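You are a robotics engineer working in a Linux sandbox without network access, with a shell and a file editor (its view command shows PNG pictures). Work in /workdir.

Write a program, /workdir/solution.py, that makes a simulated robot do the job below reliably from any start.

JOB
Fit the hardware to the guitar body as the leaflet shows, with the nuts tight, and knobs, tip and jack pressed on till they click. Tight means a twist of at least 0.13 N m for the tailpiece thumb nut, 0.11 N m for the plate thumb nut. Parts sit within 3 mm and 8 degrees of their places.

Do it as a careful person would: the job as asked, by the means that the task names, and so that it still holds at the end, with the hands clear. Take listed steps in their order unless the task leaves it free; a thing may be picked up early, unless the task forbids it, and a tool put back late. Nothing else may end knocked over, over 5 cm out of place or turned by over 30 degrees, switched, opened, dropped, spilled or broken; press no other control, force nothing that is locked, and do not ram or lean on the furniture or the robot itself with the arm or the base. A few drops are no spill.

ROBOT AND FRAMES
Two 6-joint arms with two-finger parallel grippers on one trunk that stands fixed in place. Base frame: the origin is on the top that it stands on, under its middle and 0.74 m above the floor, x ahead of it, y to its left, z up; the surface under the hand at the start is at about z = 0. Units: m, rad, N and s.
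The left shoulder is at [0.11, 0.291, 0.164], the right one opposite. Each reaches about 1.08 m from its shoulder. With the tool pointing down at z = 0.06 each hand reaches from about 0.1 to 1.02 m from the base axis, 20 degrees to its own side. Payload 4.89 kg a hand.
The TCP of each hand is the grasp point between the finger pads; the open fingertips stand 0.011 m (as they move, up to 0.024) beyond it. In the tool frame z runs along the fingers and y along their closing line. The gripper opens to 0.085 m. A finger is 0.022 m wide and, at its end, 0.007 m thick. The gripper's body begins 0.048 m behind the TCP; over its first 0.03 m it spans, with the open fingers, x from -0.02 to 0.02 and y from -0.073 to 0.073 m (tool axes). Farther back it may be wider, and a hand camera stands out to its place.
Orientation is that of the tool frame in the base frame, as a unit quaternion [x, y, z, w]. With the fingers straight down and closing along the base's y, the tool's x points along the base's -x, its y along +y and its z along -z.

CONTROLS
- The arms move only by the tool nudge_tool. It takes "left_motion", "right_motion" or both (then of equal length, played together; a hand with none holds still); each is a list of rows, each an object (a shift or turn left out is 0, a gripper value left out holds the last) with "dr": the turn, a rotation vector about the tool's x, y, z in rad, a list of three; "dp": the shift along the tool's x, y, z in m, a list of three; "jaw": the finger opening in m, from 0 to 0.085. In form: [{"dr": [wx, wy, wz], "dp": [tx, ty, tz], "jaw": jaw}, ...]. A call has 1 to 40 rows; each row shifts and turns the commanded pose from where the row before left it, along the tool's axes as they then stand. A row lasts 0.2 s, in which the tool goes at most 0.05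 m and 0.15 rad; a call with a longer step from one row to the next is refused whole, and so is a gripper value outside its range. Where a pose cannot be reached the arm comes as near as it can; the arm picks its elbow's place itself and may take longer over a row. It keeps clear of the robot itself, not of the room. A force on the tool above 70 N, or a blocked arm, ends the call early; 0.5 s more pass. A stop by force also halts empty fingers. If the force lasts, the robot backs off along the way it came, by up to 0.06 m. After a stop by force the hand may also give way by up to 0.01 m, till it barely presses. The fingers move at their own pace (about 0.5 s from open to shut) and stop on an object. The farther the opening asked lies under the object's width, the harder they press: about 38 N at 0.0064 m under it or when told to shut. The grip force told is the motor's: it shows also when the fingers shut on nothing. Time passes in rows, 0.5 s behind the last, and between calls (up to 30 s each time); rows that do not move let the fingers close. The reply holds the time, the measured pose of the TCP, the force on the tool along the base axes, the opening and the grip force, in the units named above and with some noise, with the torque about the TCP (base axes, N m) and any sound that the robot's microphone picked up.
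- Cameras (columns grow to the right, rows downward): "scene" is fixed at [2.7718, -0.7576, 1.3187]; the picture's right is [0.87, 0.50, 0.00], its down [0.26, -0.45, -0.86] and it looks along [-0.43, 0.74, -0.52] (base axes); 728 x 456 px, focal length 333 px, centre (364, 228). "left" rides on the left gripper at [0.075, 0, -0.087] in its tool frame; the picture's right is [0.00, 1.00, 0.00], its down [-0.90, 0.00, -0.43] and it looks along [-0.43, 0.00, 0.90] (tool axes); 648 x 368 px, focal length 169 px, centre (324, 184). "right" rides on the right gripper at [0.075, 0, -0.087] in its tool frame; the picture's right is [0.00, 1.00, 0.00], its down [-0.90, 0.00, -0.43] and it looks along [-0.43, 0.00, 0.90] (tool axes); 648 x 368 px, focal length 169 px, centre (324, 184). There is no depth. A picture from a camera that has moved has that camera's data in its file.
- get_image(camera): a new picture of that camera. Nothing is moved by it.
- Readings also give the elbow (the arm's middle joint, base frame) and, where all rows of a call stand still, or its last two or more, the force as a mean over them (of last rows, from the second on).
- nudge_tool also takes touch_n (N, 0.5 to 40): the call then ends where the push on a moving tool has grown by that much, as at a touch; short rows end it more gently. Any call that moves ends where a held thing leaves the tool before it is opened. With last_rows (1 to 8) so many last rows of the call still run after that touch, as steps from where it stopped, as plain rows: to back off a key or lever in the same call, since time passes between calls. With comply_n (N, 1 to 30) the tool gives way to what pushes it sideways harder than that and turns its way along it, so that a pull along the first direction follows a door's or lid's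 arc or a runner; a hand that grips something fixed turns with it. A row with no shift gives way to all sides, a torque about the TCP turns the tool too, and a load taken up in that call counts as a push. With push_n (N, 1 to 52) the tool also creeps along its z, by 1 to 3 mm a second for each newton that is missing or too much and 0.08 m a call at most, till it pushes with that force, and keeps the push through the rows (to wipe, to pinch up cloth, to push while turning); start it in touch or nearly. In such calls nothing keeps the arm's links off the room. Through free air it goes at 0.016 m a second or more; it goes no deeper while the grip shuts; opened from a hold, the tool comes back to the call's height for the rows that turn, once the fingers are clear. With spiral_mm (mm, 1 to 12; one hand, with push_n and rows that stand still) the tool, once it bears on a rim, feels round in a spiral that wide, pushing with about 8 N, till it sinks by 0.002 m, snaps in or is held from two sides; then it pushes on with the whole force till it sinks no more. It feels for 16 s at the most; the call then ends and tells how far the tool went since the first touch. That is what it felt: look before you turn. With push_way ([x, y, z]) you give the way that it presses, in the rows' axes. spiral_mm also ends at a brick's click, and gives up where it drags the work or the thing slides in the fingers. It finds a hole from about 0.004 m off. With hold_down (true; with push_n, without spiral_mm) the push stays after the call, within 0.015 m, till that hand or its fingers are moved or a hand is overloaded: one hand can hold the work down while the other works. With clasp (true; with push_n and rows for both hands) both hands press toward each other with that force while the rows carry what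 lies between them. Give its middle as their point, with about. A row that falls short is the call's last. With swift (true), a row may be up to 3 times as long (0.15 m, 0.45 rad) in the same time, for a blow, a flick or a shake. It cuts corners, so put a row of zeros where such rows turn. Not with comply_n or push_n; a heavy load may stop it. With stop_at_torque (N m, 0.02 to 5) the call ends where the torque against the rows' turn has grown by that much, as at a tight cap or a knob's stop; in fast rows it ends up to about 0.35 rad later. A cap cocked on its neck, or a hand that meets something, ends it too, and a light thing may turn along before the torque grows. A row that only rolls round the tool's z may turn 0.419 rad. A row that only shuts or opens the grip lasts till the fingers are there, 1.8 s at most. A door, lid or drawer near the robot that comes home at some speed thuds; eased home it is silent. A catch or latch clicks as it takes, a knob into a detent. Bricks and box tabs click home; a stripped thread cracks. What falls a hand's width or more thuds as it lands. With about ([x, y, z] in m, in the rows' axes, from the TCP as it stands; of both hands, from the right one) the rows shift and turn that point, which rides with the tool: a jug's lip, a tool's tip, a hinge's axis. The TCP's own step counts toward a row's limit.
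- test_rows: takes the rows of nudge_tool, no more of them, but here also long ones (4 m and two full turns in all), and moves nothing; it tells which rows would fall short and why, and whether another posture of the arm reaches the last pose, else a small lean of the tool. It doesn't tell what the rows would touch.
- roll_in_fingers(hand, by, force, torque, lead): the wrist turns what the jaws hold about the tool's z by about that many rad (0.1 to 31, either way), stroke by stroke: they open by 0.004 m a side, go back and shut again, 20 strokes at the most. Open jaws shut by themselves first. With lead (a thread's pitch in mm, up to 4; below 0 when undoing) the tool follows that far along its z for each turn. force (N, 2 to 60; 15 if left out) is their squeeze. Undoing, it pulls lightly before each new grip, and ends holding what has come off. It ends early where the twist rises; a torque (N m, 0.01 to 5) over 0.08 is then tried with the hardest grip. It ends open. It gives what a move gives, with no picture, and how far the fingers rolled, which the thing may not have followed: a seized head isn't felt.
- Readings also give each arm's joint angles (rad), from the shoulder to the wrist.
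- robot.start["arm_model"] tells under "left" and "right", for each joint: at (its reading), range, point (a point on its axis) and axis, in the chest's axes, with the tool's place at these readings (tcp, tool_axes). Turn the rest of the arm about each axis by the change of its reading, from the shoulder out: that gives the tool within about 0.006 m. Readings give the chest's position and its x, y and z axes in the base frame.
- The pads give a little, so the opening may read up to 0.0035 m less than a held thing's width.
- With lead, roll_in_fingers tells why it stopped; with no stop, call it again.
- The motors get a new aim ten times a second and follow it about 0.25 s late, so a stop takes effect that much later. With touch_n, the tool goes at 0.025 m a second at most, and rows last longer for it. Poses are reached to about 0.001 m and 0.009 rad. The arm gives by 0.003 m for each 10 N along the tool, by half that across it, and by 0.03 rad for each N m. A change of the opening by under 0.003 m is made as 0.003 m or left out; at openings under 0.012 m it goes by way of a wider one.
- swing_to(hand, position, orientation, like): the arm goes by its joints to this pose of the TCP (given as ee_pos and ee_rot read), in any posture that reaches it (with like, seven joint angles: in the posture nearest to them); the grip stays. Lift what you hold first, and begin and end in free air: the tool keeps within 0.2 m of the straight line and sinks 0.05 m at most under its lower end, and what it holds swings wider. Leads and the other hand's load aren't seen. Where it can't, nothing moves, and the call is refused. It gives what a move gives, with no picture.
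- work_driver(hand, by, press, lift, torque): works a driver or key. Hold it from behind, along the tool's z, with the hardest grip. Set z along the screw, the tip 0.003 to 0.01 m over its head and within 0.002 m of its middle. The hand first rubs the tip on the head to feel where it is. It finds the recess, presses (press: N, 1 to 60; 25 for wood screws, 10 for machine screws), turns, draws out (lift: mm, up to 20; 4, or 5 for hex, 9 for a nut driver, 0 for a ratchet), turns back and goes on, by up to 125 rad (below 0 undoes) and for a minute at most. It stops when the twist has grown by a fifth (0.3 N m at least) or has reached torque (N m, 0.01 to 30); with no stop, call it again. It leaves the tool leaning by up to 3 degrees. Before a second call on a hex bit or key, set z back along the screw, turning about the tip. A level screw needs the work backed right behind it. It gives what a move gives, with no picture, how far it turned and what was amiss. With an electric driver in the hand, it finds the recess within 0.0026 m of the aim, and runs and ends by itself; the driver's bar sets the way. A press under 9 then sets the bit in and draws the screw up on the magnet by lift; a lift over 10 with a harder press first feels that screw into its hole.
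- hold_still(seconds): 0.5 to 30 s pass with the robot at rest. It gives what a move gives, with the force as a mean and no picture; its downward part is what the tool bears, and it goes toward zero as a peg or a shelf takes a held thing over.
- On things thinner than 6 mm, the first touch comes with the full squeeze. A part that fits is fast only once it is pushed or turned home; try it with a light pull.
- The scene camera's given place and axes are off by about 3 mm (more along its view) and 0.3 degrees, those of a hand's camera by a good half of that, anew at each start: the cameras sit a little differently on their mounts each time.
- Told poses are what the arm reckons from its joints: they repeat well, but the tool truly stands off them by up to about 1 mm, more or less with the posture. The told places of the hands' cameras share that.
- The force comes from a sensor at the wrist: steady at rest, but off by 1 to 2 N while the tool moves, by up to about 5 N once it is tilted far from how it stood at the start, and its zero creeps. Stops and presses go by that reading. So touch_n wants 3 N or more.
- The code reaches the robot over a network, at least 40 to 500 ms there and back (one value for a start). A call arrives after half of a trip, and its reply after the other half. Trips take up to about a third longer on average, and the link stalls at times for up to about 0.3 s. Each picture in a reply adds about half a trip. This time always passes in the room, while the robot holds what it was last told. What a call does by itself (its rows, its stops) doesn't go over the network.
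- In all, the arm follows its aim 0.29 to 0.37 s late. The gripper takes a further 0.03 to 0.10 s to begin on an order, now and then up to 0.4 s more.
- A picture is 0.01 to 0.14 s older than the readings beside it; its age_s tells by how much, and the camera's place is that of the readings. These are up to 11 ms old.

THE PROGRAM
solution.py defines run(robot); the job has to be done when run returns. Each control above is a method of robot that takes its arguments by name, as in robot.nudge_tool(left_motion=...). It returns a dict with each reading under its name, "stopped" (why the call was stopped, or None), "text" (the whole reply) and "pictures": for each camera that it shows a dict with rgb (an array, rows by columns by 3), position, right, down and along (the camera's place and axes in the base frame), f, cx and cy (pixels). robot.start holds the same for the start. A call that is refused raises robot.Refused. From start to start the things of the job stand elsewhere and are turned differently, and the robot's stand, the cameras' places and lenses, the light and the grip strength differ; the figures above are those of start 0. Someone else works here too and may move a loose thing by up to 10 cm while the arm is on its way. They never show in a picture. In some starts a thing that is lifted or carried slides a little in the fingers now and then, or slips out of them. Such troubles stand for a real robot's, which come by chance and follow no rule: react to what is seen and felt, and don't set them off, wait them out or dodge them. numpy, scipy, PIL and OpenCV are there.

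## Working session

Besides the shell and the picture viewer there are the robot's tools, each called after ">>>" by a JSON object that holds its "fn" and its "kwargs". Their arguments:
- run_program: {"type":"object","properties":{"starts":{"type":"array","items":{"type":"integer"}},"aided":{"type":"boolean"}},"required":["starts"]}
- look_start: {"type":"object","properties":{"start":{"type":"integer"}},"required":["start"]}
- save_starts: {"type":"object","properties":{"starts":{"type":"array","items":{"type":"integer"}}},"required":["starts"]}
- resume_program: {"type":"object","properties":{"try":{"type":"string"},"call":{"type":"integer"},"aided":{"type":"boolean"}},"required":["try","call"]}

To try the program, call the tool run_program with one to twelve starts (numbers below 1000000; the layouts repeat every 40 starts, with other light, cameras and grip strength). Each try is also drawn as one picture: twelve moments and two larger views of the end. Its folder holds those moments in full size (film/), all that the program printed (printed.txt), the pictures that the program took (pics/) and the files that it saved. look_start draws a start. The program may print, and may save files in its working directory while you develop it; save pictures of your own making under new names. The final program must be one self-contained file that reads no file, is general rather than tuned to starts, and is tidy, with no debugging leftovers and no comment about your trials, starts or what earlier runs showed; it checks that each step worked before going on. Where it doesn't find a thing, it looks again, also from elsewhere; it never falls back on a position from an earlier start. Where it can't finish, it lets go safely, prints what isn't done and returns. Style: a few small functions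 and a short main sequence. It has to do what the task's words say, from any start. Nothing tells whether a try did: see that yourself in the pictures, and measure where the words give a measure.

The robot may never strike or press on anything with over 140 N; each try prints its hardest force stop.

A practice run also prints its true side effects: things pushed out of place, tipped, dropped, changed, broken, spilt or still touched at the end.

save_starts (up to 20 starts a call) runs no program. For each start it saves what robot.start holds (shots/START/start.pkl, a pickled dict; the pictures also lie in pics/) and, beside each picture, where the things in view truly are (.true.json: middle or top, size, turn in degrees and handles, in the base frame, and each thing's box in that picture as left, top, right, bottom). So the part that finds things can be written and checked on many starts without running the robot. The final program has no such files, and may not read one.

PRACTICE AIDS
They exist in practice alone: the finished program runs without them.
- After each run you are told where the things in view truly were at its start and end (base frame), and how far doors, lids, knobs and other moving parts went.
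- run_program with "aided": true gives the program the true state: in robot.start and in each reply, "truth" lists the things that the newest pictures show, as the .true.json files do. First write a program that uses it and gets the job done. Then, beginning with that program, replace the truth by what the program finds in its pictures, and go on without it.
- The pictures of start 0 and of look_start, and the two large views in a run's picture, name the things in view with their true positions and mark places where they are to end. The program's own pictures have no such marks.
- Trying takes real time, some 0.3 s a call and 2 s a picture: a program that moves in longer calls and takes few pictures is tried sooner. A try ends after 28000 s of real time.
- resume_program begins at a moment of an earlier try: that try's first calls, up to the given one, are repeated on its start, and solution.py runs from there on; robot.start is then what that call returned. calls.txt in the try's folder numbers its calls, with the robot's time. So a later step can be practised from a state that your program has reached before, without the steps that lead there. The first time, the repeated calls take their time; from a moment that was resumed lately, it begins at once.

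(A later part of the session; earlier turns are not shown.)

```bash
cd /workdir; cat src/a_core.py src/b_arm.py
```

```text
"""Fits the hardware to the guitar body, in the order of the leaflet."""
from contextlib import suppress
from itertools import product

import cv2
import numpy as np
from numpy.lib.stride_tricks import sliding_window_view
from scipy.interpolate import CubicSpline
from scipy.spatial.transform import Rotation

MM = 0.001
X, Y, Z = np.eye(3)
DOWN = np.diag([-1.0, 1.0, -1.0])
RANDOM = np.random.default_rng(0)


class Trouble(Exception):
    """A step did not work. place tells where and how a part was left, if that is known."""

    def __init__(self, text, place=None):
        super().__init__(text)
        self.place = place


# ---------------------------------------------------------------- geometry

def rot(vector):
    return Rotation.from_rotvec(vector).as_matrix()


def rotvec(matrix):
    return Rotation.from_matrix(matrix).as_rotvec()


def wrap(angle):
    return (angle + np.pi) % (2 * np.pi) - np.pi


def unit(vectors):
    return vectors / np.linalg.norm(vectors, axis=-1, keepdims=True)


def twist_and_lean(matrix):
    """Splits a rotation into a turn about the vertical and the lean that follows it."""
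    quat = Rotation.from_matrix(matrix).as_quat()
    twist = wrap(2 * np.arctan2(quat[2], quat[3]))
    return twist, rotvec(matrix @ rot(-twist * Z))


class Pose:
    def __init__(self, p=(0, 0, 0), R=np.eye(3)):
        self.p, self.R = np.array(p, float), np.array(R, float)

    def __matmul__(self, other):
        if isinstance(other, Pose):
            return Pose(self @ other.p, self.R @ other.R)
        return np.asarray(other) @ self.R.T + self.p

    def __add__(self, shift):
        return Pose(self.p + shift, self.R)

    def inv(self):
        return Pose(-self.p @ self.R, self.R.T)

    def at_height(self, z):
        return Pose([*self.p[:2], z], self.R)

    @property
    def yaw(self):
        return np.arctan2(self.R[1, 0], self.R[0, 0])


def level(p, yaw=0.0):
    return Pose(p, rot(yaw * Z))


def pointing_down(p, yaw=0.0):
    """A tool pose; the fingers close across the direction yaw, and the camera is behind."""
    return Pose(p, rot(yaw * Z) @ DOWN)


class Outline:
    """Edge points and the ways along the edge; the outside is on the right hand, seen from above."""

    def __init__(self, points, ways):
        self.points, self.ways = np.reshape(points, (-1, 3)), np.reshape(ways, (-1, 3))

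    def __add__(self, other):
        return Outline(np.vstack([self.points, other.points]), np.vstack([self.ways, other.ways]))

    def __neg__(self):
        return Outline(self.points, -self.ways)

    def moved(self, pose):
        return Outline(pose @ self.points, self.ways @ pose.R.T)

    def cast(self, eye):
        here = cast(self.points, eye)
        return Outline(here, unit(cast(self.points + MM * self.ways, eye) - here + 1e-12))


def cast(points, eye):
    """Points as an eye sees them on the plane z = 0."""
    return eye + (points - eye) * eye[2] / (eye[2] - points[:, 2:])


def mm(*values):
    return np.array(values) * MM


def along(corners, spacing):
    """Evenly spaced points on the lines from corner to corner."""
    steps = np.diff(corners, axis=0)
    ends = np.cumsum([0, *np.linalg.norm(steps, axis=1)])
    count = max(2, round(ends[-1] / spacing))
    lengths = (np.arange(count) + 0.5) * ends[-1] / count
    line = np.searchsorted(ends, lengths) - 1
    return Outline(corners[line] + (lengths - ends[line])[:, None] * unit(steps[line]), unit(steps[line]))


def rounded(length, width, radius, z=0, x=0, y=0):
    """The corners of a rounded rectangle, or of a circle, from measures in mm."""
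    angles = (np.arange(32) + 0.5) * np.pi / 16
    arc = np.column_stack([np.cos(angles), np.sin(angles), np.zeros(32)])
    return (radius * arc + np.sign(arc) * [length / 2 - radius, width / 2 - radius, 0] + [x, y, z]) * MM


def around(corners, spacing):
    return along(np.vstack([corners, corners[:1]]), spacing)


def silhouette(pieces, eye, spacing):
    """The outline that convex pieces show to an eye."""
    ahead = unit(np.vstack(pieces).mean(axis=0) - eye)
    across = unit(np.cross(ahead, np.eye(3)[abs(ahead).argmin()]))

    def flat(points):
        local = (points - eye) @ np.column_stack([across, np.cross(across, ahead), ahead])
        return (local[:, :2] / local[:, 2:]).astype(np.float32)

    hulls = [piece[cv2.convexHull(flat(piece), returnPoints=False).ravel()] for piece in pieces]
    outlines = []
    for hull in hulls:
        edge = around(hull, spacing)
        shown = np.ones(len(edge.points), bool)
        for other in (flat(other) for other in hulls if other is not hull):
            way, to = unit(np.roll(other, -1, axis=0) - other), flat(edge.points)[:, None] - other
            shown &= (way[:, 0] * to[..., 1] - way[:, 1] * to[..., 0]).min(axis=1) < 0.3 * MM / np.linalg.norm(eye)
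        outlines.append(Outline(edge.points[shown], edge.ways[shown]))
    return sum(outlines[1:], outlines[0])


# ---------------------------------------------------------------- pictures

CLEAR_ROWS = 196    # the fingers show below this row of a hand camera


class View:
    """A picture of a hand camera, corrected for the camera's mount and colour cast.

    colours holds, as logarithms, the brightness against the bench top, the redness and the yellowness.
    """

    def __init__(self, picture, mount, balance, zero=0.0):
        self.rgb = picture['rgb'][:CLEAR_ROWS] * np.float32(balance)
        logs = cv2.GaussianBlur(np.log((self.rgb + 10) / 138), (0, 0), 0.5)
        self.colours = logs @ np.float32([[1 / 3, 1, 0], [1 / 3, -1, 1], [1 / 3, 0, -1]])
        axes = np.column_stack([picture['right'], picture['down'], picture['along']])
        self.camera = Pose(picture['position'] - zero * Z, rot(rotvec(axes))) @ mount
        self.f, self.centre = picture['f'], np.array([picture['cx'], picture['cy']]) - 0.5

    def pixels(self, points, camera=None):
        local = (camera or self.camera).inv() @ points
        return self.centre + self.f * local[..., :2] / np.maximum(local[..., 2:], MM)

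    def shows(self, point, margin=0):
        return np.all(abs(self.pixels(point) - [self.centre[0], CLEAR_ROWS / 2]) < [self.centre[0] - margin, CLEAR_ROWS / 2 - margin])

    def plan(self, image, points):
        """The image's values at an array of points."""
        pixels = self.pixels(points)
        return read(image, pixels if pixels.ndim == 3 else pixels[None]).reshape(*pixels.shape[:-1], -1)


def read(image, pixels):
    """The image's values at a 2-D array of pixels; NaN outside of it."""
    values = cv2.remap(image, pixels.astype(np.float32), None, cv2.INTER_LINEAR, borderValue=[np.nan] * 4)
    return values.reshape(*pixels.shape[:2], -1)


def blueness(view):
    return view.rgb[..., 2] - view.rgb[..., 0]


def brightness(view):
    return 60 * np.log(view.rgb.mean(axis=2) + 10)


def grid(centre, half_x, half_y, cell):
    xs, ys = (np.arange(-round(h / cell), round(h / cell) + 1) * cell for h in (half_x, half_y))
    return np.stack(np.meshgrid(xs, ys, [0.0], indexing='ij'), -1)[:, :, 0] + centre


def edge_field(image, contrast):
    """Edges as complex numbers of size up to 1. The angle is the way in which a grey image falls, or twice the
    direction across an edge in a colour image."""
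    down, right = np.gradient(image, axis=(0, 1))
    slope = np.nan_to_num(down + 1j * right).astype(np.complex64)
    power = (abs(slope) ** 2).sum(axis=2) + contrast ** 2
    return -slope[..., 0] / np.sqrt(power) if image.shape[2] == 1 else (slope ** 2).sum(axis=2) / power


def stamp(field, points, cell, margin):
    """For each point, the field's values at that offset from each cell that lies within the field's margin."""
    offsets = np.clip(np.round(points[:, :2] / cell).astype(int), -margin, margin) + margin
    return sliding_window_view(field, np.subtract(field.shape, 2 * margin))[offsets[:, 0], offsets[:, 1]]


def outward(outline):
    return (outline.ways[:, 1] - 1j * outline.ways[:, 0]).astype(np.complex64)


def sides(outline, yaw):
    """Four rows that tell which of the points face ahead, left, back and right."""
    return np.round((np.angle(outward(outline)) - yaw) / (np.pi / 2)) % 4 == np.arange(4)[:, None]


def find_edges(view, image, outline, camera, reach, contrast):
    """Where, within reach pixels of each point, the image falls most steeply outwards (changes most, if in colour)."""
    at = view.pixels(outline.points, camera)
    way = unit(view.pixels(outline.points + MM * outline.ways, camera) - at + 1e-9) @ [[0, 1], [-1, 0]]
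    steps = np.arange(-reach - 1, reach + 1.01, 0.25)
    profile = read(image, at[:, None] + steps[:, None] * way[:, None])
    fall = profile[:, :-8] - profile[:, 8:]
    fall = np.nan_to_num(fall[..., 0] if fall.shape[2] == 1 else np.linalg.norm(fall, axis=2))
    peak = fall.argmax(axis=1)
    top = fall.max(axis=1)
    weight = np.maximum(fall - 0.6 * top[:, None], 0) * (abs(np.arange(fall.shape[1]) - peak[:, None]) <= 5)
    offset = weight @ steps[4:-4] / (weight.sum(axis=1) + 1e-9)
    seen = np.isfinite(profile).all(axis=(1, 2))
    found = seen & (top > contrast) & (peak > 0) & (peak < fall.shape[1] - 1)
    return seen, found, at + offset[:, None] * way, way


def match(views, channel, shape, pose, play, reaches, contrast, mount_play=(0,) * 6):
    """Moves a pose (and the camera's mount) till a shape lies on the edges in the views.

    shape gives the outline for an eye's place in its frame; play tells how far each of x, y, z and the turns
    about its own axes may be off. Blur makes a thing look a little fatter or thinner, which is allowed for.
    Returns the pose, the share of the outline that was met on all sides, and the change to the mount.
    """
    play = np.concatenate([play, mount_play, [0.2]])
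    free = play > 0
    images = [cv2.GaussianBlur(channel(view), (0, 0), 0.6) for view in views]

    def unpack(values):
        change = np.zeros(13)
        change[free] = values * play[free]
        return Pose(pose.p + change[:3], pose.R @ rot(change[3:6])), Pose(change[6:9], rot(change[9:12]))

    def misses(values):
        placed, mount = unpack(values)
        return np.concatenate([((view.pixels(placed @ point, view.camera @ mount) - pixel) * way).sum(axis=1)
                               for view, (point, pixel, way) in zip(views, edges)]) + values[-1] * play[-1]

    values = np.zeros(free.sum())
    for reach in reaches:
        (placed, mount), edges, shown, facing = unpack(values), [], 0, []
        for view, image in zip(views, images):
            outline = shape(placed.inv() @ view.camera.p).moved(placed)
            seen, found, pixels, ways = find_edges(view, image, outline, view.camera @ mount, reach, contrast)
            edges.append((placed.inv() @ outline.points[found], pixels[found], ways[found]))
            shown += sides(outline, placed.yaw)[:, seen].sum(axis=1)
            facing.append(sides(outline, placed.yaw)[:, found])
        miss = misses(values)
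        slopes = np.column_stack([misses(values + 0.01 * e) - miss for e in np.eye(len(values))]) / 0.01
        for _ in range(5):
            weighted = slopes.T / (1 + (miss / (0.2 * reach)) ** 2) / 0.4 ** 2
            values = values - np.linalg.solve(weighted @ slopes + np.eye(len(values)), weighted @ miss + values)
            miss = misses(values)
    placed, mount = unpack(values)
    met = np.hstack(facing)[:, abs(miss) < 0.7].sum(axis=1)
    return placed, np.prod((met + 0.5) / (shown + 1)) ** 0.25, mount


# ---------------------------------------------------------------- arms

UPPER_ARM, FOREARM, SHOULDER_Z, SIDE_STEP, WRIST, HAND = 0.425, 0.392, 0.164, 0.134, 0.1, 0.242
CAMERA = np.array([0.075, 0, -0.087])
OPEN = 0.085


def finger_tips(opening):
    """How far the fingertips stand beyond the TCP."""
    return np.interp(opening, [0, 0.02, 0.035, 0.05, 0.06, 0.085], [0.024, 0.0242, 0.0233, 0.021, 0.0189, 0.011])


class Arm:
    def __init__(self, robot, side):
        self.robot, self.side = robot, side
        self.inward = -1 if side == 'left' else 1
        self.base = np.array([*robot.start['arm_model'][side]['point'][0][:2], SHOULDER_Z])
        self.mount, self.balance, self.zero, self.pace, self.fastened = Pose(), np.ones(3), 0.0, 1.0, False
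        self.load = np.zeros((2, 3))    # the ends of the part that is held, in the tool frame
        self.take(robot.start)

    def take(self, reply, aim=None):
        """Notes the readings. The arm lands a little off its aim, so the aim is reckoned as a running mean. After a knock
        it goes more slowly."""
        def value(name):
            return np.array(reply[f'{self.side}_{name}'])
        self.pose = Pose(value('ee_pos') - self.zero * Z, Rotation.from_quat(value('ee_rot')).as_matrix())
        self.opening, self.joints = value('width'), value('joint angles')
        self.holding = value('grip_force') > 8 and self.opening > 0.8 * MM
        self.stopped, self.time = reply['stopped'], reply['time']
        self.pace = 0.4 if 'passed its limit' in (self.stopped or '') else self.pace
        self.fastened |= 'snap' in reply['text'].partition('heard')[2]
        way = np.linalg.norm(aim.p - self.aim.p) if aim else 0
        self.arrived = aim and not self.stopped and np.linalg.norm(self.pose.p - aim.p) < 2.5 * MM + 0.015 * way
        self.trust = 1 - 1 / (1.05 + self.trust + (way / 0.06) ** 2) if self.arrived else 1
        aim = aim or self.pose
        self.aim = Pose(aim.p + self.trust * (self.pose.p - aim.p), rot(self.trust * rotvec(self.pose.R @ aim.R.T)) @ aim.R)

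    def nudge(self, rows, aim=None, **options):
        self.take(self.robot.nudge_tool(**{f'{self.side}_motion': rows}, **options), aim)

    def look(self):
        return View(self.robot.get_image(camera=self.side)['pictures'][self.side], self.mount, self.balance, self.zero)

    def bearing(self, pose):
        """The direction in which the arm stretches out to a pose."""
        x, y = (pose @ (-HAND * Z) - self.base)[:2]
        return np.arctan2(y, x) - self.inward * np.arcsin(min(SIDE_STEP / np.hypot(x, y), 1))

    def wrist_link(self, pose):
        """The direction of the link that carries the hand."""
        return unit(np.cross(pose.R[:, 2], rot(self.bearing(pose) * Z) @ Y))

    def wrist_turn(self, pose):
        x, y, _ = -self.wrist_link(pose) @ pose.R
        return np.arctan2(y, x)

    def balls(self, pose):
        """Centres and radii of balls that cover arm, hand and load at a pose; None if it is out of reach."""
        ahead = rot(self.bearing(pose) * Z) @ X
        aside = self.inward * np.cross(Z, ahead)
        head = pose @ (-HAND * Z)
        wrist = head - WRIST * self.wrist_link(pose) - SIDE_STEP * aside
        span = np.linalg.norm(wrist - self.base)
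        if not 0.15 < span < UPPER_ARM + FOREARM - 0.015 or abs(self.wrist_turn(pose)) > 2.9:
            return None
        rise = (np.arctan2((wrist - self.base)[2], (wrist - self.base) @ ahead)
                + np.arccos((span ** 2 + UPPER_ARM ** 2 - FOREARM ** 2) / (2 * span * UPPER_ARM)))
        elbow = self.base + UPPER_ARM * (np.cos(rise) * ahead + np.sin(rise) * Z)
        links = [(self.base, self.base + 0.158 * aside, 0.06), (self.base + SIDE_STEP * aside, elbow + SIDE_STEP * aside, 0.054), (elbow, wrist, 0.045),
                 (wrist, wrist + SIDE_STEP * aside, 0.045), (head, pose @ (-0.11 * Z), 0.045), (*pose @ (self.load * self.holding), 0.025 * self.holding),
                 (pose @ [0, -0.055, -0.065], pose @ [0, 0.055, -0.065], 0.022),
                 (pose @ (CAMERA - 0.02 * Y - 0.01 * Z), pose @ (CAMERA + 0.02 * Y - 0.01 * Z), 0.025)]
        return (np.vstack([np.linspace(a, b, 20) for a, b, _ in links]), np.repeat([r for _, _, r in links], 20))

    def path(self, start, goal, step):
        """Poses on the straight way to a goal; the wrist turns the way round that its stops allow."""
        (twist, lean), (end_twist, end_lean) = twist_and_lean(start.R @ DOWN), twist_and_lean(goal.R @ DOWN)
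        spin = self.wrist_turn(goal) - self.wrist_turn(start) + wrap(self.bearing(goal) - self.bearing(start))
        spin += wrap(end_twist - twist - spin)
        count = int(max(np.linalg.norm(goal.p - start.p) / step, (abs(spin) + np.linalg.norm(end_lean - lean)) / 0.14))
        return [Pose(start.p + t * (goal.p - start.p), rot(lean + t * (end_lean - lean)) @ rot((twist + t * spin) * Z) @ DOWN)
                for t in np.linspace(0, 1, count + 2)[1:]]

    def follow(self, goals, jaw=None, step=0.045, **options):
        poses = [self.aim]
        for goal in goals:
            poses += self.path(poses[-1], goal, min(step, 0.045 * self.pace))
        rows = [{'dp': (a.inv() @ b.p).tolist(), 'dr': rotvec(a.R.T @ b.R).tolist()} for a, b in zip(poses, poses[1:])]
        if jaw is not None:
            rows[0]['jaw'] = float(min(jaw, OPEN))
        for first in range(0, len(rows), 40):
            self.nudge(rows[first:first + 40], poses[:first + 41][-1], **options)
            if self.stopped:
                break

    def go(self, *goals, **options):
        carrying = self.holding and options.get('jaw') is None
        self.follow(goals, **options)
        if not self.arrived and not self.stopped:
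            self.follow(goals[-1:], **options)
        if carrying and not self.holding:
            raise Trouble('a part slipped from the fingers', Pose(self.pose.p, self.pose.R @ DOWN))
        if not self.arrived:
            raise Trouble(f'the {self.side} arm did not get there ({self.stopped or "out of reach"})')

    def settle(self, goal):
        """Bobs up and down till the tool stands squarely over a goal."""
        self.go(goal, step=0.015)
        for slack in (0.25, 0.25, 0.25, 0.3, 0.3, 0.35, 0.35, 0.4):
            if np.linalg.norm((self.pose.p - goal.p)[:2]) < slack * MM:
                break
            self.go(goal + 4 * MM * Z, goal)

    def touch(self, goal, beyond, way=-Z, force=5):
        """Goes straight on along a way, till a little beyond a goal or till something is felt. Returns how far short
        of the goal it ended."""
        self.follow([self.aim + ((goal.p - self.aim.p) @ way + beyond) * way], step=1.5 * MM, touch_n=force)
        return (goal.p - self.pose.p) @ way

    def push(self, force, rows, **options):
        self.nudge([{}] * rows, push_n=force, **options)

    def rise(self, height=0.04):
        """Straight up in one row, which also takes back what is left of a push."""
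        self.nudge([{'dp': (height * self.pose.R[2]).tolist()}])

    def jaw(self, opening):
        self.nudge([{'jaw': float(np.clip(opening, 0, OPEN))}], self.aim)

    def elbow_up(self):
        """Swings an arm that stands bent over backwards into the usual posture."""
        if abs(wrap(self.inward * self.joints[0] - self.bearing(self.pose))) < 0.3:
            return
        self.go(pointing_down(self.base + [0.026, -0.22 * self.inward, 0.26]))
        for ahead, out, up in ((0.36, 0, 0.26), (0.3, 0, 0.3), (0.25, -0.05, 0.3), (0.36, 0.05, 0.3), (0.36, 0.2, 0.24)):
            goal = pointing_down(self.base + [ahead, -out * self.inward, up])
            like = [self.inward * self.bearing(goal), -0.3, 0, 1.7, 1.4, np.pi / 2, -self.inward * self.wrist_turn(goal)]
            try:
                return self.take(self.robot.swing_to(hand=self.side, position=goal.p.tolist(), like=like,
                                                     orientation=Rotation.from_matrix(goal.R).as_quat().tolist()))
            except self.robot.Refused:
                continue
        raise Trouble(f'the {self.side} arm could not be unfolded')
```

```bash
cd /workdir; cat src/c_body.py src/d_parts.py
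```

```text
# ---------------------------------------------------------------- the guitar body and the leaflet

# Body frame: on the top face in the middle of the bridge pickup's cavity, x towards the tail.
BODY_TOP = 0.0435
BODY_RIM = np.array([
    (-191.8, -32.7), (-201.6, -48.0), (-230.0, -82.7), (-251.4, -107.9), (-250.9, -120.6), (-238.7, -130.7),
    (-217.5, -134.1), (-169.5, -129.4), (-128.3, -122.0), (-104.7, -121.9), (-75.0, -124.9), (-17.5, -141.1),
    (16.5, -152.7), (50.8, -164.1), (77.9, -166.0), (110.8, -162.3), (144.5, -149.5), (167.3, -129.9),
    (176.8, -118.2), (185.6, -105.8), (194.4, -86.7), (200.4, -63.2), (202.3, -42.2), (202.5, -12.2),
    (202.8, 20.8), (196.5, 83.3), (171.9, 127.8), (137.4, 156.2), (111.5, 163.6), (69.6, 164.5), (43.3, 158.5),
    (1.6, 141.8), (-20.7, 126.6), (-43.3, 119.3), (-64.3, 119.2), (-82.0, 122.1), (-107.6, 130.8),
    (-137.0, 126.8), (-149.8, 114.3), (-153.2, 90.6), (-154.7, 72.6), (-155.5, 57.7), (-158.5, 36.7)]) * MM
NECK_POCKET = mm((-153, 27.9, 0), (-124.3, 27.9, 0), (-124.3, -27.9, 0), (-178, -27.9, 0))
CAVITIES = {'cream pickup': rounded(36.1, 87, 0.1, x=-86), 'black pickup': rounded(36.1, 87, 0.1),
            'control plate': rounded(115.5, 24.5, 0.1, x=76.1, y=96.9), 'barrel jack': rounded(13.6, 13.6, 6.8, x=151.1, y=-75.2)}
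CAVITY_FLOOR = BODY_TOP - 0.0156
POSTS = [(46, -37, 21), (46, 37, 21), (96, -41, 25), (96, 41, 25), (0, 97, 11), (152, 97, 11)]
SHAFTS = [(u, 97, 18) for u in (29, 56, 88, 120)]


def body_outline(fitted):
    """The edges of the blue top face that the fitted parts leave bare."""
    lengths = np.cumsum([0, *np.linalg.norm(np.diff(BODY_RIM, axis=0), axis=1)])
    curve = CubicSpline(lengths, np.column_stack([BODY_RIM, np.zeros(len(BODY_RIM))]))
    stations = np.arange(0, lengths[-1], 10 * MM)
    return sum((-around(corners, 6 * MM) for name, corners in CAVITIES.items() if name not in [seat.part.name for seat in fitted]),
               Outline(curve(stations), unit(curve(stations, 1))) + along(NECK_POCKET, 7 * MM))


def body_relief(fitted):
    """The height of the body with the fitted parts, for each square millimetre of its frame."""
    shapes = [(BODY_RIM, BODY_TOP)] + [(corners, CAVITY_FLOOR) for corners in (NECK_POCKET, *CAVITIES.values())]
    solids = [seat.home @ piece for seat in fitted for piece in seat.part.pieces]
    solids += [rounded(6, 6, 3, z, u, v) for u, v, z in POSTS + SHAFTS * any(seat.part is PLATE for seat in fitted)]
    shapes += sorted(((cv2.convexHull(np.float32(solid[:, :2]))[:, 0], BODY_TOP + solid[:, 2].max()) for solid in solids),
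                     key=lambda shape: shape[1])
    relief = np.zeros((600, 600))
    for corners, height in shapes:
        cv2.fillPoly(relief, [np.int32(np.round(corners[:, 1::-1] / MM + 300))], height)
    return relief


SLIDE = (0.02, 0.02, 0, 0, 0, 0.1)      # the play of a thing that lies flat at a known height


def spot_body(view, outline):
    """The body's pose from a picture that shows most of it, or None."""
    cell, margin = 4 * MM, 70
    places = grid([0.58, 0.25, BODY_TOP], 0.2 + margin * cell, 0.3 + margin * cell, cell)
    field = edge_field(view.plan(cv2.GaussianBlur(blueness(view), (0, 0), 1.5), places), 4)
    best, pose = -np.inf, None
    for yaw in np.radians(np.arange(0, 360, 3)):
        turned = outline.moved(level(np.zeros(3), yaw))
        scores = np.tensordot(outward(turned).conj(), stamp(field, turned.points, cell, margin), 1).real
        if scores.max() > best:
            best, pose = scores.max(), level(places[margin:-margin, margin:-margin].reshape(-1, 3)[scores.argmax()], yaw)
    pose, share, _ = match([view], blueness, lambda eye: outline, pose, SLIDE, (5, 3, 2), 10)
    return pose if share > 0.5 else None


def white_balance(view):
    """The gains that make the bench top, the greyest thing in a view from high up, mid grey."""
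    samples = view.plan(view.rgb, grid([0.55, view.camera.p[1], 0], 0.22, 0.5, 0.01)).reshape(-1, 3) + 1
    samples = samples[np.isfinite(samples[:, 0])]
    grey = np.ones(3)
    for _ in range(3):
        tint = np.log(samples / grey).std(axis=1)
        grey = np.median(samples[tint <= np.percentile(tint, 35)], axis=0)
    return 128 / grey


# Leaflet frame: on the bench under the middle of the top edge, x towards the reader.
LEAFLET_LEAN, LEAFLET_HALF, LEAFLET_LENGTH = np.radians(29.5), 0.213, 0.303
LEAFLET_FACE = Pose([0, 0, 0.264], rot((np.pi / 2 - LEAFLET_LEAN) * Y))     # x down the sheet, z out of it
LEAFLET_PROP = Pose([0.036, 0, 0.2], rot(np.radians(112) * Y))


def spot_leaflet(view):
    """The leaflet's pose, or None: a bright top edge over a dark title, on a sheet full of print."""
    light = brightness(view)
    ink = np.minimum(cv2.morphologyEx(light, cv2.MORPH_BLACKHAT, np.ones((9, 9))) / 30, 1)
    glint = np.minimum(cv2.morphologyEx(light, cv2.MORPH_TOPHAT, np.ones((5, 5))) / 15, 1)
    ink, glint = cv2.GaussianBlur(ink, (0, 0), 1.5), cv2.GaussianBlur(glint, (0, 0), 0.8)
    across, title = np.linspace(-0.2, 0.2, 21), np.linspace(-0.195, 0.158, 21)
    cues = [(glint, 0, across, 1), (ink, 0, across, -1), (ink, -0.01, across, -1), (ink, 0.016, title, 1),
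            (ink, 0.026, title, 1), (ink, 0.02, [-0.195, -0.185, 0.148, 0.158], 0.5),
            (ink, 0.02, [-0.212, -0.209, 0.172, 0.18, 0.19, 0.2], -0.7),
            (glint, 0, [-0.208, -0.2, 0.2, 0.208], 0.3), (glint, 0, [-0.23, -0.222, 0.222, 0.23], -0.3)]

    def score(places, yaw):
        total = 0
        for image, down, sideways, weight in cues:
            points = level(np.zeros(3), yaw) @ LEAFLET_FACE @ np.array([[down, y, 0] for y in sideways])
            total += weight * np.nan_to_num(view.plan(image, places.reshape(-1, 1, 3) + points)).mean(axis=(1, 2))
        return total

    pose = level([0.22, 0.17, 0])
    for places, yaws in ((grid(0, 0.15, 0.33, 4 * MM)[:, ::2], np.arange(-24, 25, 1.5)),
                         (grid(0, 0.012, 0.08, 1.5 * MM)[:, ::2], np.arange(-2.5, 2.6, 0.5))):
        places, yaws = places + pose.p, pose.yaw + np.radians(yaws)
        scores = np.array([score(places, yaw) for yaw in yaws])
        turn, place = np.unravel_index(scores.argmax(), scores.shape)
        pose = level(places.reshape(-1, 3)[place], yaws[turn])
    return pose if scores.max() > 0.9 else None


def gap_to_leaflet(balls, leaflet):
    """The least gap between some balls and the sheet or the prop behind it."""
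    centres, radii = balls
    gaps = []
    for face, length, half in ((LEAFLET_FACE, LEAFLET_LENGTH, LEAFLET_HALF), (LEAFLET_PROP, 0.215, 0.115)):
        local = (leaflet @ face).inv() @ centres
        gaps.append(np.linalg.norm(local - np.clip(local, [0, -half, -4 * MM], [length, half, 0]), axis=1) - radii)
    return np.min(gaps)


# ---------------------------------------------------------------- the parts

BOARD_TOP = 0.009


def slab(length, width, radius, low, high, bevel=0):
    return np.vstack([rounded(length - 2 * inset, width - 2 * inset, radius - inset, z)
                      for inset, z in {(0, low), (0, high - bevel), (bevel, high)}])


def drum(diameter, low, high, bevel=0):
    return slab(diameter, diameter, diameter / 2, low, high, bevel)


class Part:
    """A kind of part. Its frame lies in its middle, with x along it and z up as it is fitted.

    pieces are convex; depth is how far the fingers reach down its sides; colour and spread are in the units of
    View.colours; marks are places (x, z) on its top or bottom that differ from the rest of it by about tint, and so
    tell which way round it lies, unless it is symmetric; gains tell what brightness, redness and yellowness count
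    for in its edges.
    """

    def __init__(self, name, pieces, depth, colour, spread, marks, tint=(-0.3, 0, 0), gains=(100, 170, 170), symmetric=False):
        self.name, self.pieces, self.depth, self.symmetric = name, pieces, depth * MM, symmetric
        self.colour, self.spread, self.gains = np.float32([colour, spread, gains])
        self.marks, self.tint = np.insert(mm(*marks), 1, 0, axis=1), np.array(tint)
        self.corners = np.vstack(pieces)
        self.size, self.top = np.ptp(self.corners, axis=0), self.corners[:, 2].max()
        self.round = self.size[0] < 0.03
        self.cell = max(self.size[0] / 40, 1.25 * MM)

    def under(self, turn):
        """How far its lowest point lies under its middle."""
        return -(self.corners @ turn[2]).min()

    def foot(self, pose):
        return pose.p[2] - self.under(pose.R)

    def standing(self, pose, floor):
        """A pose set upright on a floor."""
        return level([*pose.p[:2], floor + self.under(np.eye(3))], pose.yaw)

    def rests(self):
        """The ways in which it can lie, each with the turns about the vertical that look different."""
        yaws = np.arange(0, np.pi, 3.6 * self.cell / self.size.max())
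        if self.round:
            lying = [(rot(lean * Y), [*yaws, *yaws + np.pi]) for lean in [np.pi / 2] + [1.31] * (self is JACK)]
            rests = [(np.eye(3), [0]), *lying, (rot(np.pi * X), [0])]
        else:
            leans = [63, -63] if self is PLATE else [45, -45, 90, -90, 135, -135] if self.pieces is PICKUP else [90]
            rests = [(rot(lean * X), yaws) for lean in np.radians([0, *leans, 180])]
        return rests[:-1] if self.symmetric else rests

    def rolls(self, turn):
        return self.round and abs(turn[2, 2]) < 0.7

    def askew(self, turn):
        """Whether it is a thick part that has no flat side up."""
        return self.rolls(turn) or self.pieces is PICKUP and abs(turn[2, 1:]).max() < 0.8

    def upper_side(self, turn):
        """The way in which the side that is up faces, in its own frame."""
        up = turn[2] * [self.rolls(turn), not self.round and self is not PLATE, 1]
        return unit(up if self.askew(turn) and not self.round else up * (abs(up) == abs(up).max()))

    def edges(self, turn, eye=None, pieces=None):
        """The edges that show best: the rim of the side that is up, or the silhouette if it lies askew."""
        over = 0.25 * self.upper_side(turn)
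        eye, spacing, inverted = over if eye is None else eye, 1.3 * self.cell, over[2] < -0.24
        if self is JACK and inverted:
            return silhouette(self.pieces, eye, spacing) + silhouette(self.pieces[1:], over, spacing)
        pieces = self.pieces[:1] if self is PLATE else self.pieces[1:] if self.pieces is PICKUP and inverted else pieces or self.pieces
        return silhouette(pieces, eye if self.askew(turn) else over, spacing)

    def face(self, turn):
        """Points on the side that is up, as it is turned. Only there its own colour shows: steep sides mirror the ground."""
        if self.rolls(turn):
            points = np.vstack([piece * [1, 1, 0.5] + piece[:, 2].mean() / 2 * Z for piece in self.pieces])
            return points[unit(points * [1, 1, 0]) @ turn[2] > 0.8] @ turn.T
        rim, up = self.edges(turn, pieces=self.pieces is PICKUP and PICKUP[:1]), self.upper_side(turn)
        inset = 8.5 * MM if self is PLATE and up[2] > 0 else min(2.5 * MM, self.size[1] / 6)
        return (rim.points - inset * np.cross(rim.ways, up)) @ turn.T

    def likeness(self, seen, turn):
        """How near some colours come to that of the side that is up. Both pickups are black underneath."""
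        model = BLACK_PICKUP if self is CREAM_PICKUP and turn[2, 2] < -0.8 else self
        return np.float32(np.nan_to_num(1 / (1 + (((seen - model.colour) / model.spread) ** 4).sum(axis=-1))))


PICKUP = [slab(86, 35, 5, -9, 14, 1.5), slab(82, 31.5, 0.2, -14, -9)]      # the cover and its black base
POLES = [(x, 14) for x in np.linspace(-23, 23, 6)]
FRAME = ([np.vstack([rounded(101, 7, 1, 4, y=21.5 * s), rounded(101, 5, 1, -4, y=22.5 * s)]) for s in (-1, 1)]
         + [np.vstack([rounded(7, 50, 1, 4, x=47 * s), rounded(5, 50, 1, -4, x=48 * s)]) for s in (-1, 1)])
STEEL = (-0.25, 0.05, 0.06), (0.9, 0.16, 0.22)
CREAM_PICKUP = Part('cream pickup', PICKUP, 10, (0.15, 0.05, 0.14), (0.7, 0.12, 0.12), POLES, (-0.15, 0, 0))
BLACK_PICKUP = Part('black pickup', PICKUP, 10, (-1.0, 0, 0), (0.9, 0.15, 0.15), POLES, (0.15, 0, 0))
RING = Part('pickup ring', FRAME, 6.5, (0.45, 0.02, -0.01), (0.5, 0.1, 0.1), [(-25, 4), (0, 4), (25, 4)], symmetric=True)
COLLAR = Part('bridge collar', [drum(15.2, -4, 4, 1.5)], 6.5, (-0.2, 0.23, 0.7), (0.9, 0.14, 0.35), [(0, 4)], symmetric=True)
TAILPIECE = Part('tailpiece', [slab(106, 18, 5, -6.5, 6.5, 0.7)], 11, (-1.15, -0.02, -0.02), (0.85, 0.15, 0.15), [(-41, 6.5), (41, 6.5)],
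                 symmetric=True)
BRIDGE = Part('guitar bridge', [slab(92, 14, 3, -7, 3), slab(60, 7, 0.5, 3, 7)], 12, (-0.35, 0.08, 0.3), (0.9, 0.17, 0.45),
              [(x, 5.5) for x in np.linspace(-25, 25, 6)], (0, 0, 0.3))
TAIL_NUT = Part('tailpiece thumb nut', [drum(18.6, -5.5, 5.5, 1.3)], 7, *STEEL, [(0, 5.5)], symmetric=True)
JACK = Part('barrel jack', [drum(20.7, 2, 10.5, 0.6), drum(13, -10, 2)], 8, *STEEL, [(0, 10.5)])
PLATE = Part('control plate', [slab(174, 34, 11, -4, -1.3, 0.9), slab(112, 22, 8, -15, -4)], 5.7, (0.1, 0.03, 0.01), (0.65, 0.1, 0.12),
             [(23, 0.1), (-9, 0.1), (48, -15)], [(-0.3, 0, 0), (-0.3, 0, 0), (0, 0.15, 0)])
PLATE_NUT = Part('plate thumb nut', [drum(16, -5, 5, 1.3)], 6.5, (-1.4, 0.02, -0.02), (0.85, 0.2, 0.2), [(0, 5)], symmetric=True)
TIP = Part('switch tip', [drum(11.5, -8.2, 8.2, 2.5)], 12, (-0.7, 1.05, -0.02), (0.8, 0.5, 0.22), [(0, -8.2)])
KNOB = Part('guitar knob', [drum(20, -8.5, 8.5, 2.4)], 12, (-0.3, 0.46, 0.9), (0.7, 0.2, 0.45), [(0, -8.5)], gains=(130, 60, 60))
NUTS = TAIL_NUT, PLATE_NUT      # they look alike from both sides, but take the thread from one side only
LOOKALIKES = {CREAM_PICKUP: [BLACK_PICKUP], TAIL_NUT: [JACK, PLATE_NUT]}


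def mosaic(part, turn, views, places):
    """The edges and the part's colour at some places, summed over the views, and their weight: steep views count most."""
    edges, like, total = 0, 0, 0
    for view in views:
        plan = view.plan(view.colours, places)
        weight = np.float32(unit(view.camera.p - places)[..., 2] ** 6 * np.isfinite(plan[..., 0]))
        edges += weight * edge_field(plan * part.gains, 3)
        like, total = like + weight * part.likeness(plan, turn), total + weight
    return edges, like, total


def rate(outline, face, yaw, edges, like, cell, margin):
    """For each cell, how well edges run along each of the four sides of an outline, and how right the face's colour is."""
    facing = sides(outline, yaw)
    weights = np.complex64(facing / np.maximum(facing.sum(axis=1, keepdims=True), 1) * outward(outline).conj() ** 2)
    return np.vstack([np.tensordot(weights, stamp(edges, outline.points, cell, margin), 1).real,
                      stamp(like, face[::2], cell, margin).mean(axis=0, keepdims=True)])


def spot(part, views, centre, half, floors):
    """Scores and rough poses of what looks like the part round a centre, the best first.

    In a small field each view is held against the outline that it would show, in a wide one all against that from above.
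    """
    groups = [([view], view.camera.p) for view in views] if max(half) < 0.05 else [(views, None)]
    cell, margin = part.cell, int(0.65 * np.linalg.norm(part.size) / part.cell)
    found = []
    for (rest, yaws), floor in product(part.rests(), floors):
        middle = np.array([*centre[:2], floor + part.under(rest)])
        rim = (part.edges(rest).points @ rest[2]).mean() * Z
        places = grid(middle + rim, *np.add(half, margin * cell), cell)
        layers = [mosaic(part, rest, group, places) for group, _ in groups]
        total, scores = 0.05 + sum(layer[2] for layer in layers), []
        for yaw in yaws:
            turn, rates = rot(yaw * Z) @ rest, 0
            face = part.face(turn) - rim
            for (edges, like, _), (_, eye) in zip(layers, groups):
                eye = 0.25 * Z if eye is None else eye - middle
                outline = part.edges(turn, eye @ turn).moved(Pose(-rim, turn)).cast(eye - rim)
                rates = rates + rate(outline, cast(face, eye - rim), yaw, edges / total, like / total, cell, margin)
            scores.append(np.prod(np.maximum(rates[:4], 0.03), axis=0) ** 0.25 * rates[4])
        best, turn = np.max(scores, axis=0), np.argmax(scores, axis=0)
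        found += [(best[i, j], Pose(places[i + margin, j + margin] - rim, rot(yaws[turn[i, j]] * Z) @ rest))
                  for i, j in np.argwhere((best > 0.1) & (best == cv2.dilate(best, np.ones((11, 11)))))]
    return sorted(found, key=lambda entry: -entry[0])


def fit(part, views, pose, tilted=False):
    """Refines a rough pose, on the level or tilted. Returns a score, made of edges, colour and marks, and the pose."""
    turns = np.multiply([0.1 if part.round else 3 * part.size[1], 0.1, 0.1 * (not part.round)], tilted or np.round(abs(pose.R[2])))
    fitted, share, _ = match(views, lambda view: view.colours * part.gains, lambda eye: part.edges(pose.R, eye), pose,
                             (0.003, 0.003, 0.002 * tilted, *turns), (3, 2, 2, 1.5) if part.round else (4, 3, 3, 2, 2, 1.5), 6)
    face, like, marked = fitted @ (part.face(pose.R) @ pose.R), [], []
    slant, hidden = (-0.3, 0.2) if part is BRIDGE else (0.3, 0.5)     # its saddles stand out, and show from the side too
    for view in views:
        colours = view.plan(view.colours, face)
        like += [*part.likeness(colours[np.isfinite(colours[:, 0])], pose.R)]
        tints = view.plan(view.colours, fitted @ part.marks) - np.nanmedian(colours, axis=0)
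        shown = unit(fitted.inv() @ view.camera.p)[2] * np.sign(part.marks[:, 2]) > slant
        marked += [*((tints * part.tint).sum(axis=1) / (part.tint ** 2).sum(axis=-1))[shown]]
    marked = np.maximum(np.nanmean(marked), 0) if np.isfinite(marked).any() else hidden
    fitted.why = share, np.mean(like), marked
    return np.nan_to_num(share ** 2 * np.mean(like) * (0.5 + marked / (1 + marked))), fitted


def tumble(part, views, pose):
    """Seeks a leaning pose near a rough one: varies it at random, round after round, and keeps the trials that fit best."""
    rim, face, up = part.edges(pose.R), part.face(pose.R)[::2] @ pose.R, part.upper_side(pose.R)
    facing = unit(sides(rim.moved(pose), pose.yaw) + 1e-9) ** 2
    spread = [0.8, 0.8, 0, 0.01, 0.01, 0.01] if part.round else [1, 0.4, 0.2, 0.02, 0.02, 0.02]
    likes, turns, places = [part.likeness(view.colours, pose.R) for view in views], pose.R[None], pose.p[None]
    for blur in np.linspace(2.5, 1, 6):
        fields = [edge_field(cv2.GaussianBlur(view.colours * part.gains, (0, 0), blur), 3) for view in views]
        for _ in range(4):
            parents, pivots = RANDOM.integers(len(places), size=500), RANDOM.choice(rim.points, 500)[..., None]
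            steps = RANDOM.normal(0, spread, (500, 6)) * RANDOM.integers(2, size=(500, 6)) * RANDOM.random((500, 1)) ** 2 * (blur - 0.6) / 1.6
            turned = turns[parents] @ rot(steps[:, :3])
            places = np.vstack([places, places[parents] + ((turns[parents] - turned) @ pivots)[..., 0] + steps[:, 3:]])
            turns, met, like = np.vstack([turns, turned]), [], 0
            for view, field, image in zip(views, fields, likes):
                here, ahead, inside = (view.pixels(points @ turns.transpose(0, 2, 1) + places[:, None])
                                       for points in (rim.points, rim.points + MM * rim.ways, face))
                edges = read(np.dstack([field.real, field.imag]), here) @ [1, 1j]
                met.append(np.nan_to_num(edges * (unit(ahead - here + 1e-9) @ [1, 1j]) ** 2).real @ facing.T)
                like += np.nan_to_num(read(image, inside)).mean(axis=(1, 2))
            scores = np.sqrt(np.maximum(np.hstack(met), 0) + 0.1).mean(axis=1) ** 2 * like
            best = np.argsort(-scores * (turns[:, 2] @ up > (0.15 if part is PLATE else 0.71)))[:40]
            turns, places = turns[best], places[best]
    return Pose(places[0], turns[0])


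def recognise(part, views, centre, floors):
    """Scores and poses that a part may have near a centre, in views from close by."""
    found = spot(part, views, centre, [0.02 if part.round else 0.03] * 2, floors)
    kinds = [[pose for _, pose in found if round(1.7 * pose.R[2, 2]) == up] for up in range(-2, 3)]
    rough = [pose for poses in kinds for pose in poses[:4]]
    rough += [part.standing(pose, part.foot(pose)) for pose in rough if pose.R[2, 2] < -0.9]
    rough += [Pose(pose.p, rot(np.pi * Z) @ pose.R) for pose in rough if part is PLATE or abs(pose.R[2, 2]) < 0.5]
    results = [fit(part, views, pose) for pose in rough]
    leaning = [pose for pose in rough if part.askew(pose.R)]
    if not part.round or all(score < 0.6 for score, _ in results):
        leaning += [tumble(part, views, pose) for poses in kinds for pose in poses[:2] if not part.askew(pose.R)]
    if part is PLATE:
        leaning += [pose @ Pose(-5.3 * MM * Z, rot(np.pi * X)) for pose in leaning]
        leaning += [pose @ level(0 * Z, np.pi) for pose in leaning]
    for score, pose in (fit(part, views, pose, tilted=True) for pose in leaning):
        clearly = not part.round and abs(pose.R[2, :2 if part in (RING, PLATE) else 1]).max() > 0.07 or part.askew(pose.R)
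        afloat = max(part.foot(pose) - max(floors) - (0.014 if part.round and pose.R[2, 2] > 0.95 else 0.005), 0)
        results.append(((0.9 if clearly else 0.72) * score / (1 + (afloat / 0.005) ** 2), pose))
    return results
```

```bash
cd /workdir; cat src/e_bench.py
```

```text
# ---------------------------------------------------------------- the bench

TRAVEL_Z = 0.12
REST = {'left': pointing_down([0.47, 0.44, 0.62]), 'right': pointing_down([0.45, -0.7, 0.4], -0.5)}
TAIL_STAGE, NECK_STAGE = level(mm(172, 5, 0)), level(mm(-75, 88, 0))      # bare spots on the body to lay a part on
ASIDE = level([0.19, 0.02, 0])      # where the leaflet leaves the left arm free
LEAFLET_GRIP = LEAFLET_FACE @ Pose([0.015, -0.11, -0.002], np.column_stack([-Y, -Z, X]))


def above(point, z, yaw=0.0):
    """The tool pose that puts the camera over a point."""
    return pointing_down([*point[:2], z], yaw) @ Pose(-CAMERA[0] * X)


def clearance(arm, pose, leaflet):
    balls = arm.balls(pose)
    return -1 if balls is None else gap_to_leaflet(balls, leaflet)


def can_reach(arm, pose, leaflet):
    return clearance(arm, pose, leaflet) > 0.008


def crossing(arm, start, goal, leaflet):
    """The corners of a way from one pose to another: straight, or round or over the leaflet if that is in the way."""
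    def tightness(corners):
        poses = [pose for a, b in zip([start] + corners, corners + [goal]) for pose in arm.path(a, b, 0.03)]
        return sum(max(0.01 - clearance(arm, pose, leaflet), 0) for pose in poses) + 0.003 * len(corners)

    ends = [[[], [pose + max(0.47 - pose.p[0], 0) * X], [pose + max(0.33 - pose.p[2], 0) * Z]] for pose in (start, goal)]
    return min((first + last for first, last in product(*ends)), key=tightness) if leaflet and tightness([]) > 0.015 else []


class Bench:
    """The two arms, and what is known about the things on the bench."""

    def __init__(self, robot):
        self.left, self.right = Arm(robot, 'left'), Arm(robot, 'right')
        self.body = self.leaflet = self.leaflet_home = self.clutter = None
        self.surveys, self.overview, self.arrivals, self.emptied, self.misses = {}, [], [], [], []
        self.note([])

    def note(self, fitted):
        self.fitted, self.outline, self.relief = fitted, body_outline(fitted), body_relief(fitted)

    def ground(self, points):
        """The height of the body and its fitted parts under some points; 0 beside it."""
        cells = np.clip(np.round((self.body.inv() @ points) / MM).astype(int) + 300, 0, 599)
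        return self.relief[cells[..., 0], cells[..., 1]]

    def floors(self, point):
        """The heights at which a part may lie near a point."""
        heights, counts = np.unique(self.ground(grid(point, 0.03, 0.03, 3 * MM)), return_counts=True)
        floors = heights[counts > 12]
        return np.append(floors, BOARD_TOP) if floors[0] == 0 else floors

    def travel(self, arm, goal, jaw=None):
        """Up, across and down to a pose, once the other arm is out of the way."""
        if goal is not REST[arm.side]:
            self.rest(self.right if arm is self.left else self.left)
        way = [goal]
        if np.linalg.norm((goal.p - arm.pose.p)[:2]) > 0.01 or np.linalg.norm(goal.R - arm.pose.R) > 0.15:
            start, end = (pose.at_height(TRAVEL_Z) if pose.p[2] < TRAVEL_Z - 0.01 else pose for pose in (arm.pose, goal))
            way = [start] * (start is not arm.pose) + crossing(arm, start, end, self.leaflet) + [end] * (end is not goal) + way
        arm.go(*way, jaw=jaw)

    def rest(self, arm):
        if np.linalg.norm(arm.pose.p - REST[arm.side].p) > 0.02:
            self.travel(arm, REST[arm.side])

    def view(self, arm, pose):
        self.travel(arm, pose, jaw=None if arm.holding else OPEN)
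        return arm.look()

    def choose(self, arm, options):
        """The first list of poses that the arm can take, with the leaflet slid out of its way."""
        places = [ASIDE] if arm is self.left else [self.leaflet, ASIDE + 0.1 * Y, ASIDE + 0.25 * Y]
        for place in places:
            if not arm.holding and any(all(can_reach(arm, pose, place) for pose in poses) for poses in options):
                self.slide_leaflet(place)
            for poses in options:
                if all(can_reach(arm, pose, self.leaflet) for pose in poses):
                    return poses
        raise Trouble(f'a place is out of reach of the {arm.side} arm')

    def find_leaflet(self):
        """Looks till the leaflet is seen from straight ahead."""
        y = self.leaflet.p[1] if self.leaflet else 0.22
        for other_y in (0.35, 0.1, 0.28, 0.16, 0.05):
            y = max(y, 0.06)
            seen = spot_leaflet(self.view(self.left, Pose([0.42, y, 0.4], rot(0.45 * Y) @ DOWN)))
            if seen and abs(seen.p[1] - y) < 0.08:
                self.leaflet, self.leaflet_home = seen, self.leaflet_home or seen
                return
            y = seen.p[1] if seen else other_y
        raise Trouble('the leaflet was not found')

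    def slide_leaflet(self, goal):
        arm, back = self.left, Pose(-0.07 * Z)
        for _ in range(6):
            if np.linalg.norm(self.leaflet.p - goal.p) < 0.02 and abs(self.leaflet.yaw - goal.yaw) < 0.1:
                return
            self.find_leaflet()
            grip, put = self.leaflet @ LEAFLET_GRIP, goal @ LEAFLET_GRIP
            arm.go(pointing_down(grip.p + [0.08, 0, 0.13], np.pi / 2), grip @ back, jaw=0.06)
            arm.go(grip, step=0.02)
            arm.jaw(0)
            if arm.holding:
                put = put + (arm.pose.p - grip.p)
                arm.follow([arm.pose + 5 * MM * Z, put + 5 * MM * Z, put + 2 * MM * Z], step=0.016)
                self.leaflet = (arm.pose @ LEAFLET_GRIP.inv()).at_height(0)
            arm.jaw(0.06)
            arm.go(arm.pose @ back, pointing_down(arm.pose.p + [0.08, 0, 0.13], np.pi / 2))
            self.find_leaflet()
        raise Trouble('the leaflet could not be slid')

    def find_body(self):
        for x, y in ((0.6, 0.24), (0.55, 0.36), (0.55, 0.12)):
            view = self.view(self.left, pointing_down([x, y, 0.36]))
            seen = spot_body(view, self.outline)
            if seen:
                self.body = seen
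                return view
        raise Trouble('the guitar body was not found')

    def match_body(self, view):
        return match([view], blueness, lambda eye: self.outline, self.body, SLIDE, (5, 3, 2, 2), 12)[:2]

    def track_body(self):
        """Measures the body's pose anew: it gives a little under a push, and someone may move it."""
        for enough in (0.5, 0.4, 0.3):
            poses = [[above(self.body @ mm(40, 20, 0), BODY_TOP + z, self.body.yaw - np.pi / 2)] for z in (0.09, 0.13)]
            pose, share = self.match_body(self.view(self.left, *self.choose(self.left, poses)))
            if share > enough:
                self.body = pose
                return
            self.find_body()
        raise Trouble('the guitar body could not be measured')

    def feel(self, point, yaw, forces=()):
        """Touches down on a point with shut fingers, and presses with each of the forces till a snap is heard.
        Returns how much higher it lay than was thought."""
        arm = self.left
        goal, = self.choose(arm, [[pointing_down(point + finger_tips(0) * Z, a)] for a in sorted(wrap(yaw + np.array([0, np.pi])), key=abs)])
        self.travel(arm, goal + 0.025 * Z, jaw=0)
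        arm.touch(goal, 4 * MM)
        for force in forces:
            if not arm.fastened:
                arm.push(force, 8)
        height = arm.pose.p[2] - goal.p[2]
        arm.rise()
        return height

    def calibrate(self):
        """Works out the left arm's zero of height from a touch, and its camera's seat from views of the body."""
        arm = self.left
        for _ in range(3):
            arm.balance *= white_balance(self.find_body())
            off = self.feel(self.body @ TAIL_STAGE.p, 0)
            arm.zero += off * (abs(off) < 3.5 * MM)
            views = [self.view(arm, pointing_down(self.body @ mm(u, v, z), self.body.yaw + np.radians(turn)))
                     for u, v, z, turn in ((30, 10, 100, -90), (30, 30, 60, -180), (30, 40, 100, -45),
                                           (0, 30, 60, 0), (30, 60, 60, 50), (30, 20, 50, -90))]
            if abs(off) < 3.5 * MM and self.seat_camera(arm, views):
                return
        raise Trouble('the camera could not be calibrated')

    def seat_camera(self, arm, views):
        body, share, mount = match(views, blueness, lambda eye: self.outline, self.body, SLIDE, (7, 4, 2, 2), 12,
                                   (0.002, 0.002, 0.003, 0.004, 0.004, 0.004))
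        if share > 0.75:
            self.body, arm.mount = body, arm.mount @ mount
        return share > 0.75

    def prepare(self):
        for arm in (self.right, self.left):
            arm.go(arm.pose.at_height(0.42), jaw=OPEN)
            arm.elbow_up()
            arm.go(REST[arm.side])
        self.find_leaflet()
        self.slide_leaflet(ASIDE)
        self.calibrate()
        arm = self.right
        arm.balance = white_balance(self.view(arm, pointing_down([0.6, self.body.p[1] - 0.2, 0.36])))
        self.seat_camera(arm, [self.view(arm, pointing_down(self.body @ mm(-130, v, z), yaw))
                               for v, z, yaw in ((0, 130, 0), (30, 90, -1), (30, 90, 1.5))])
        self.track_body()
```

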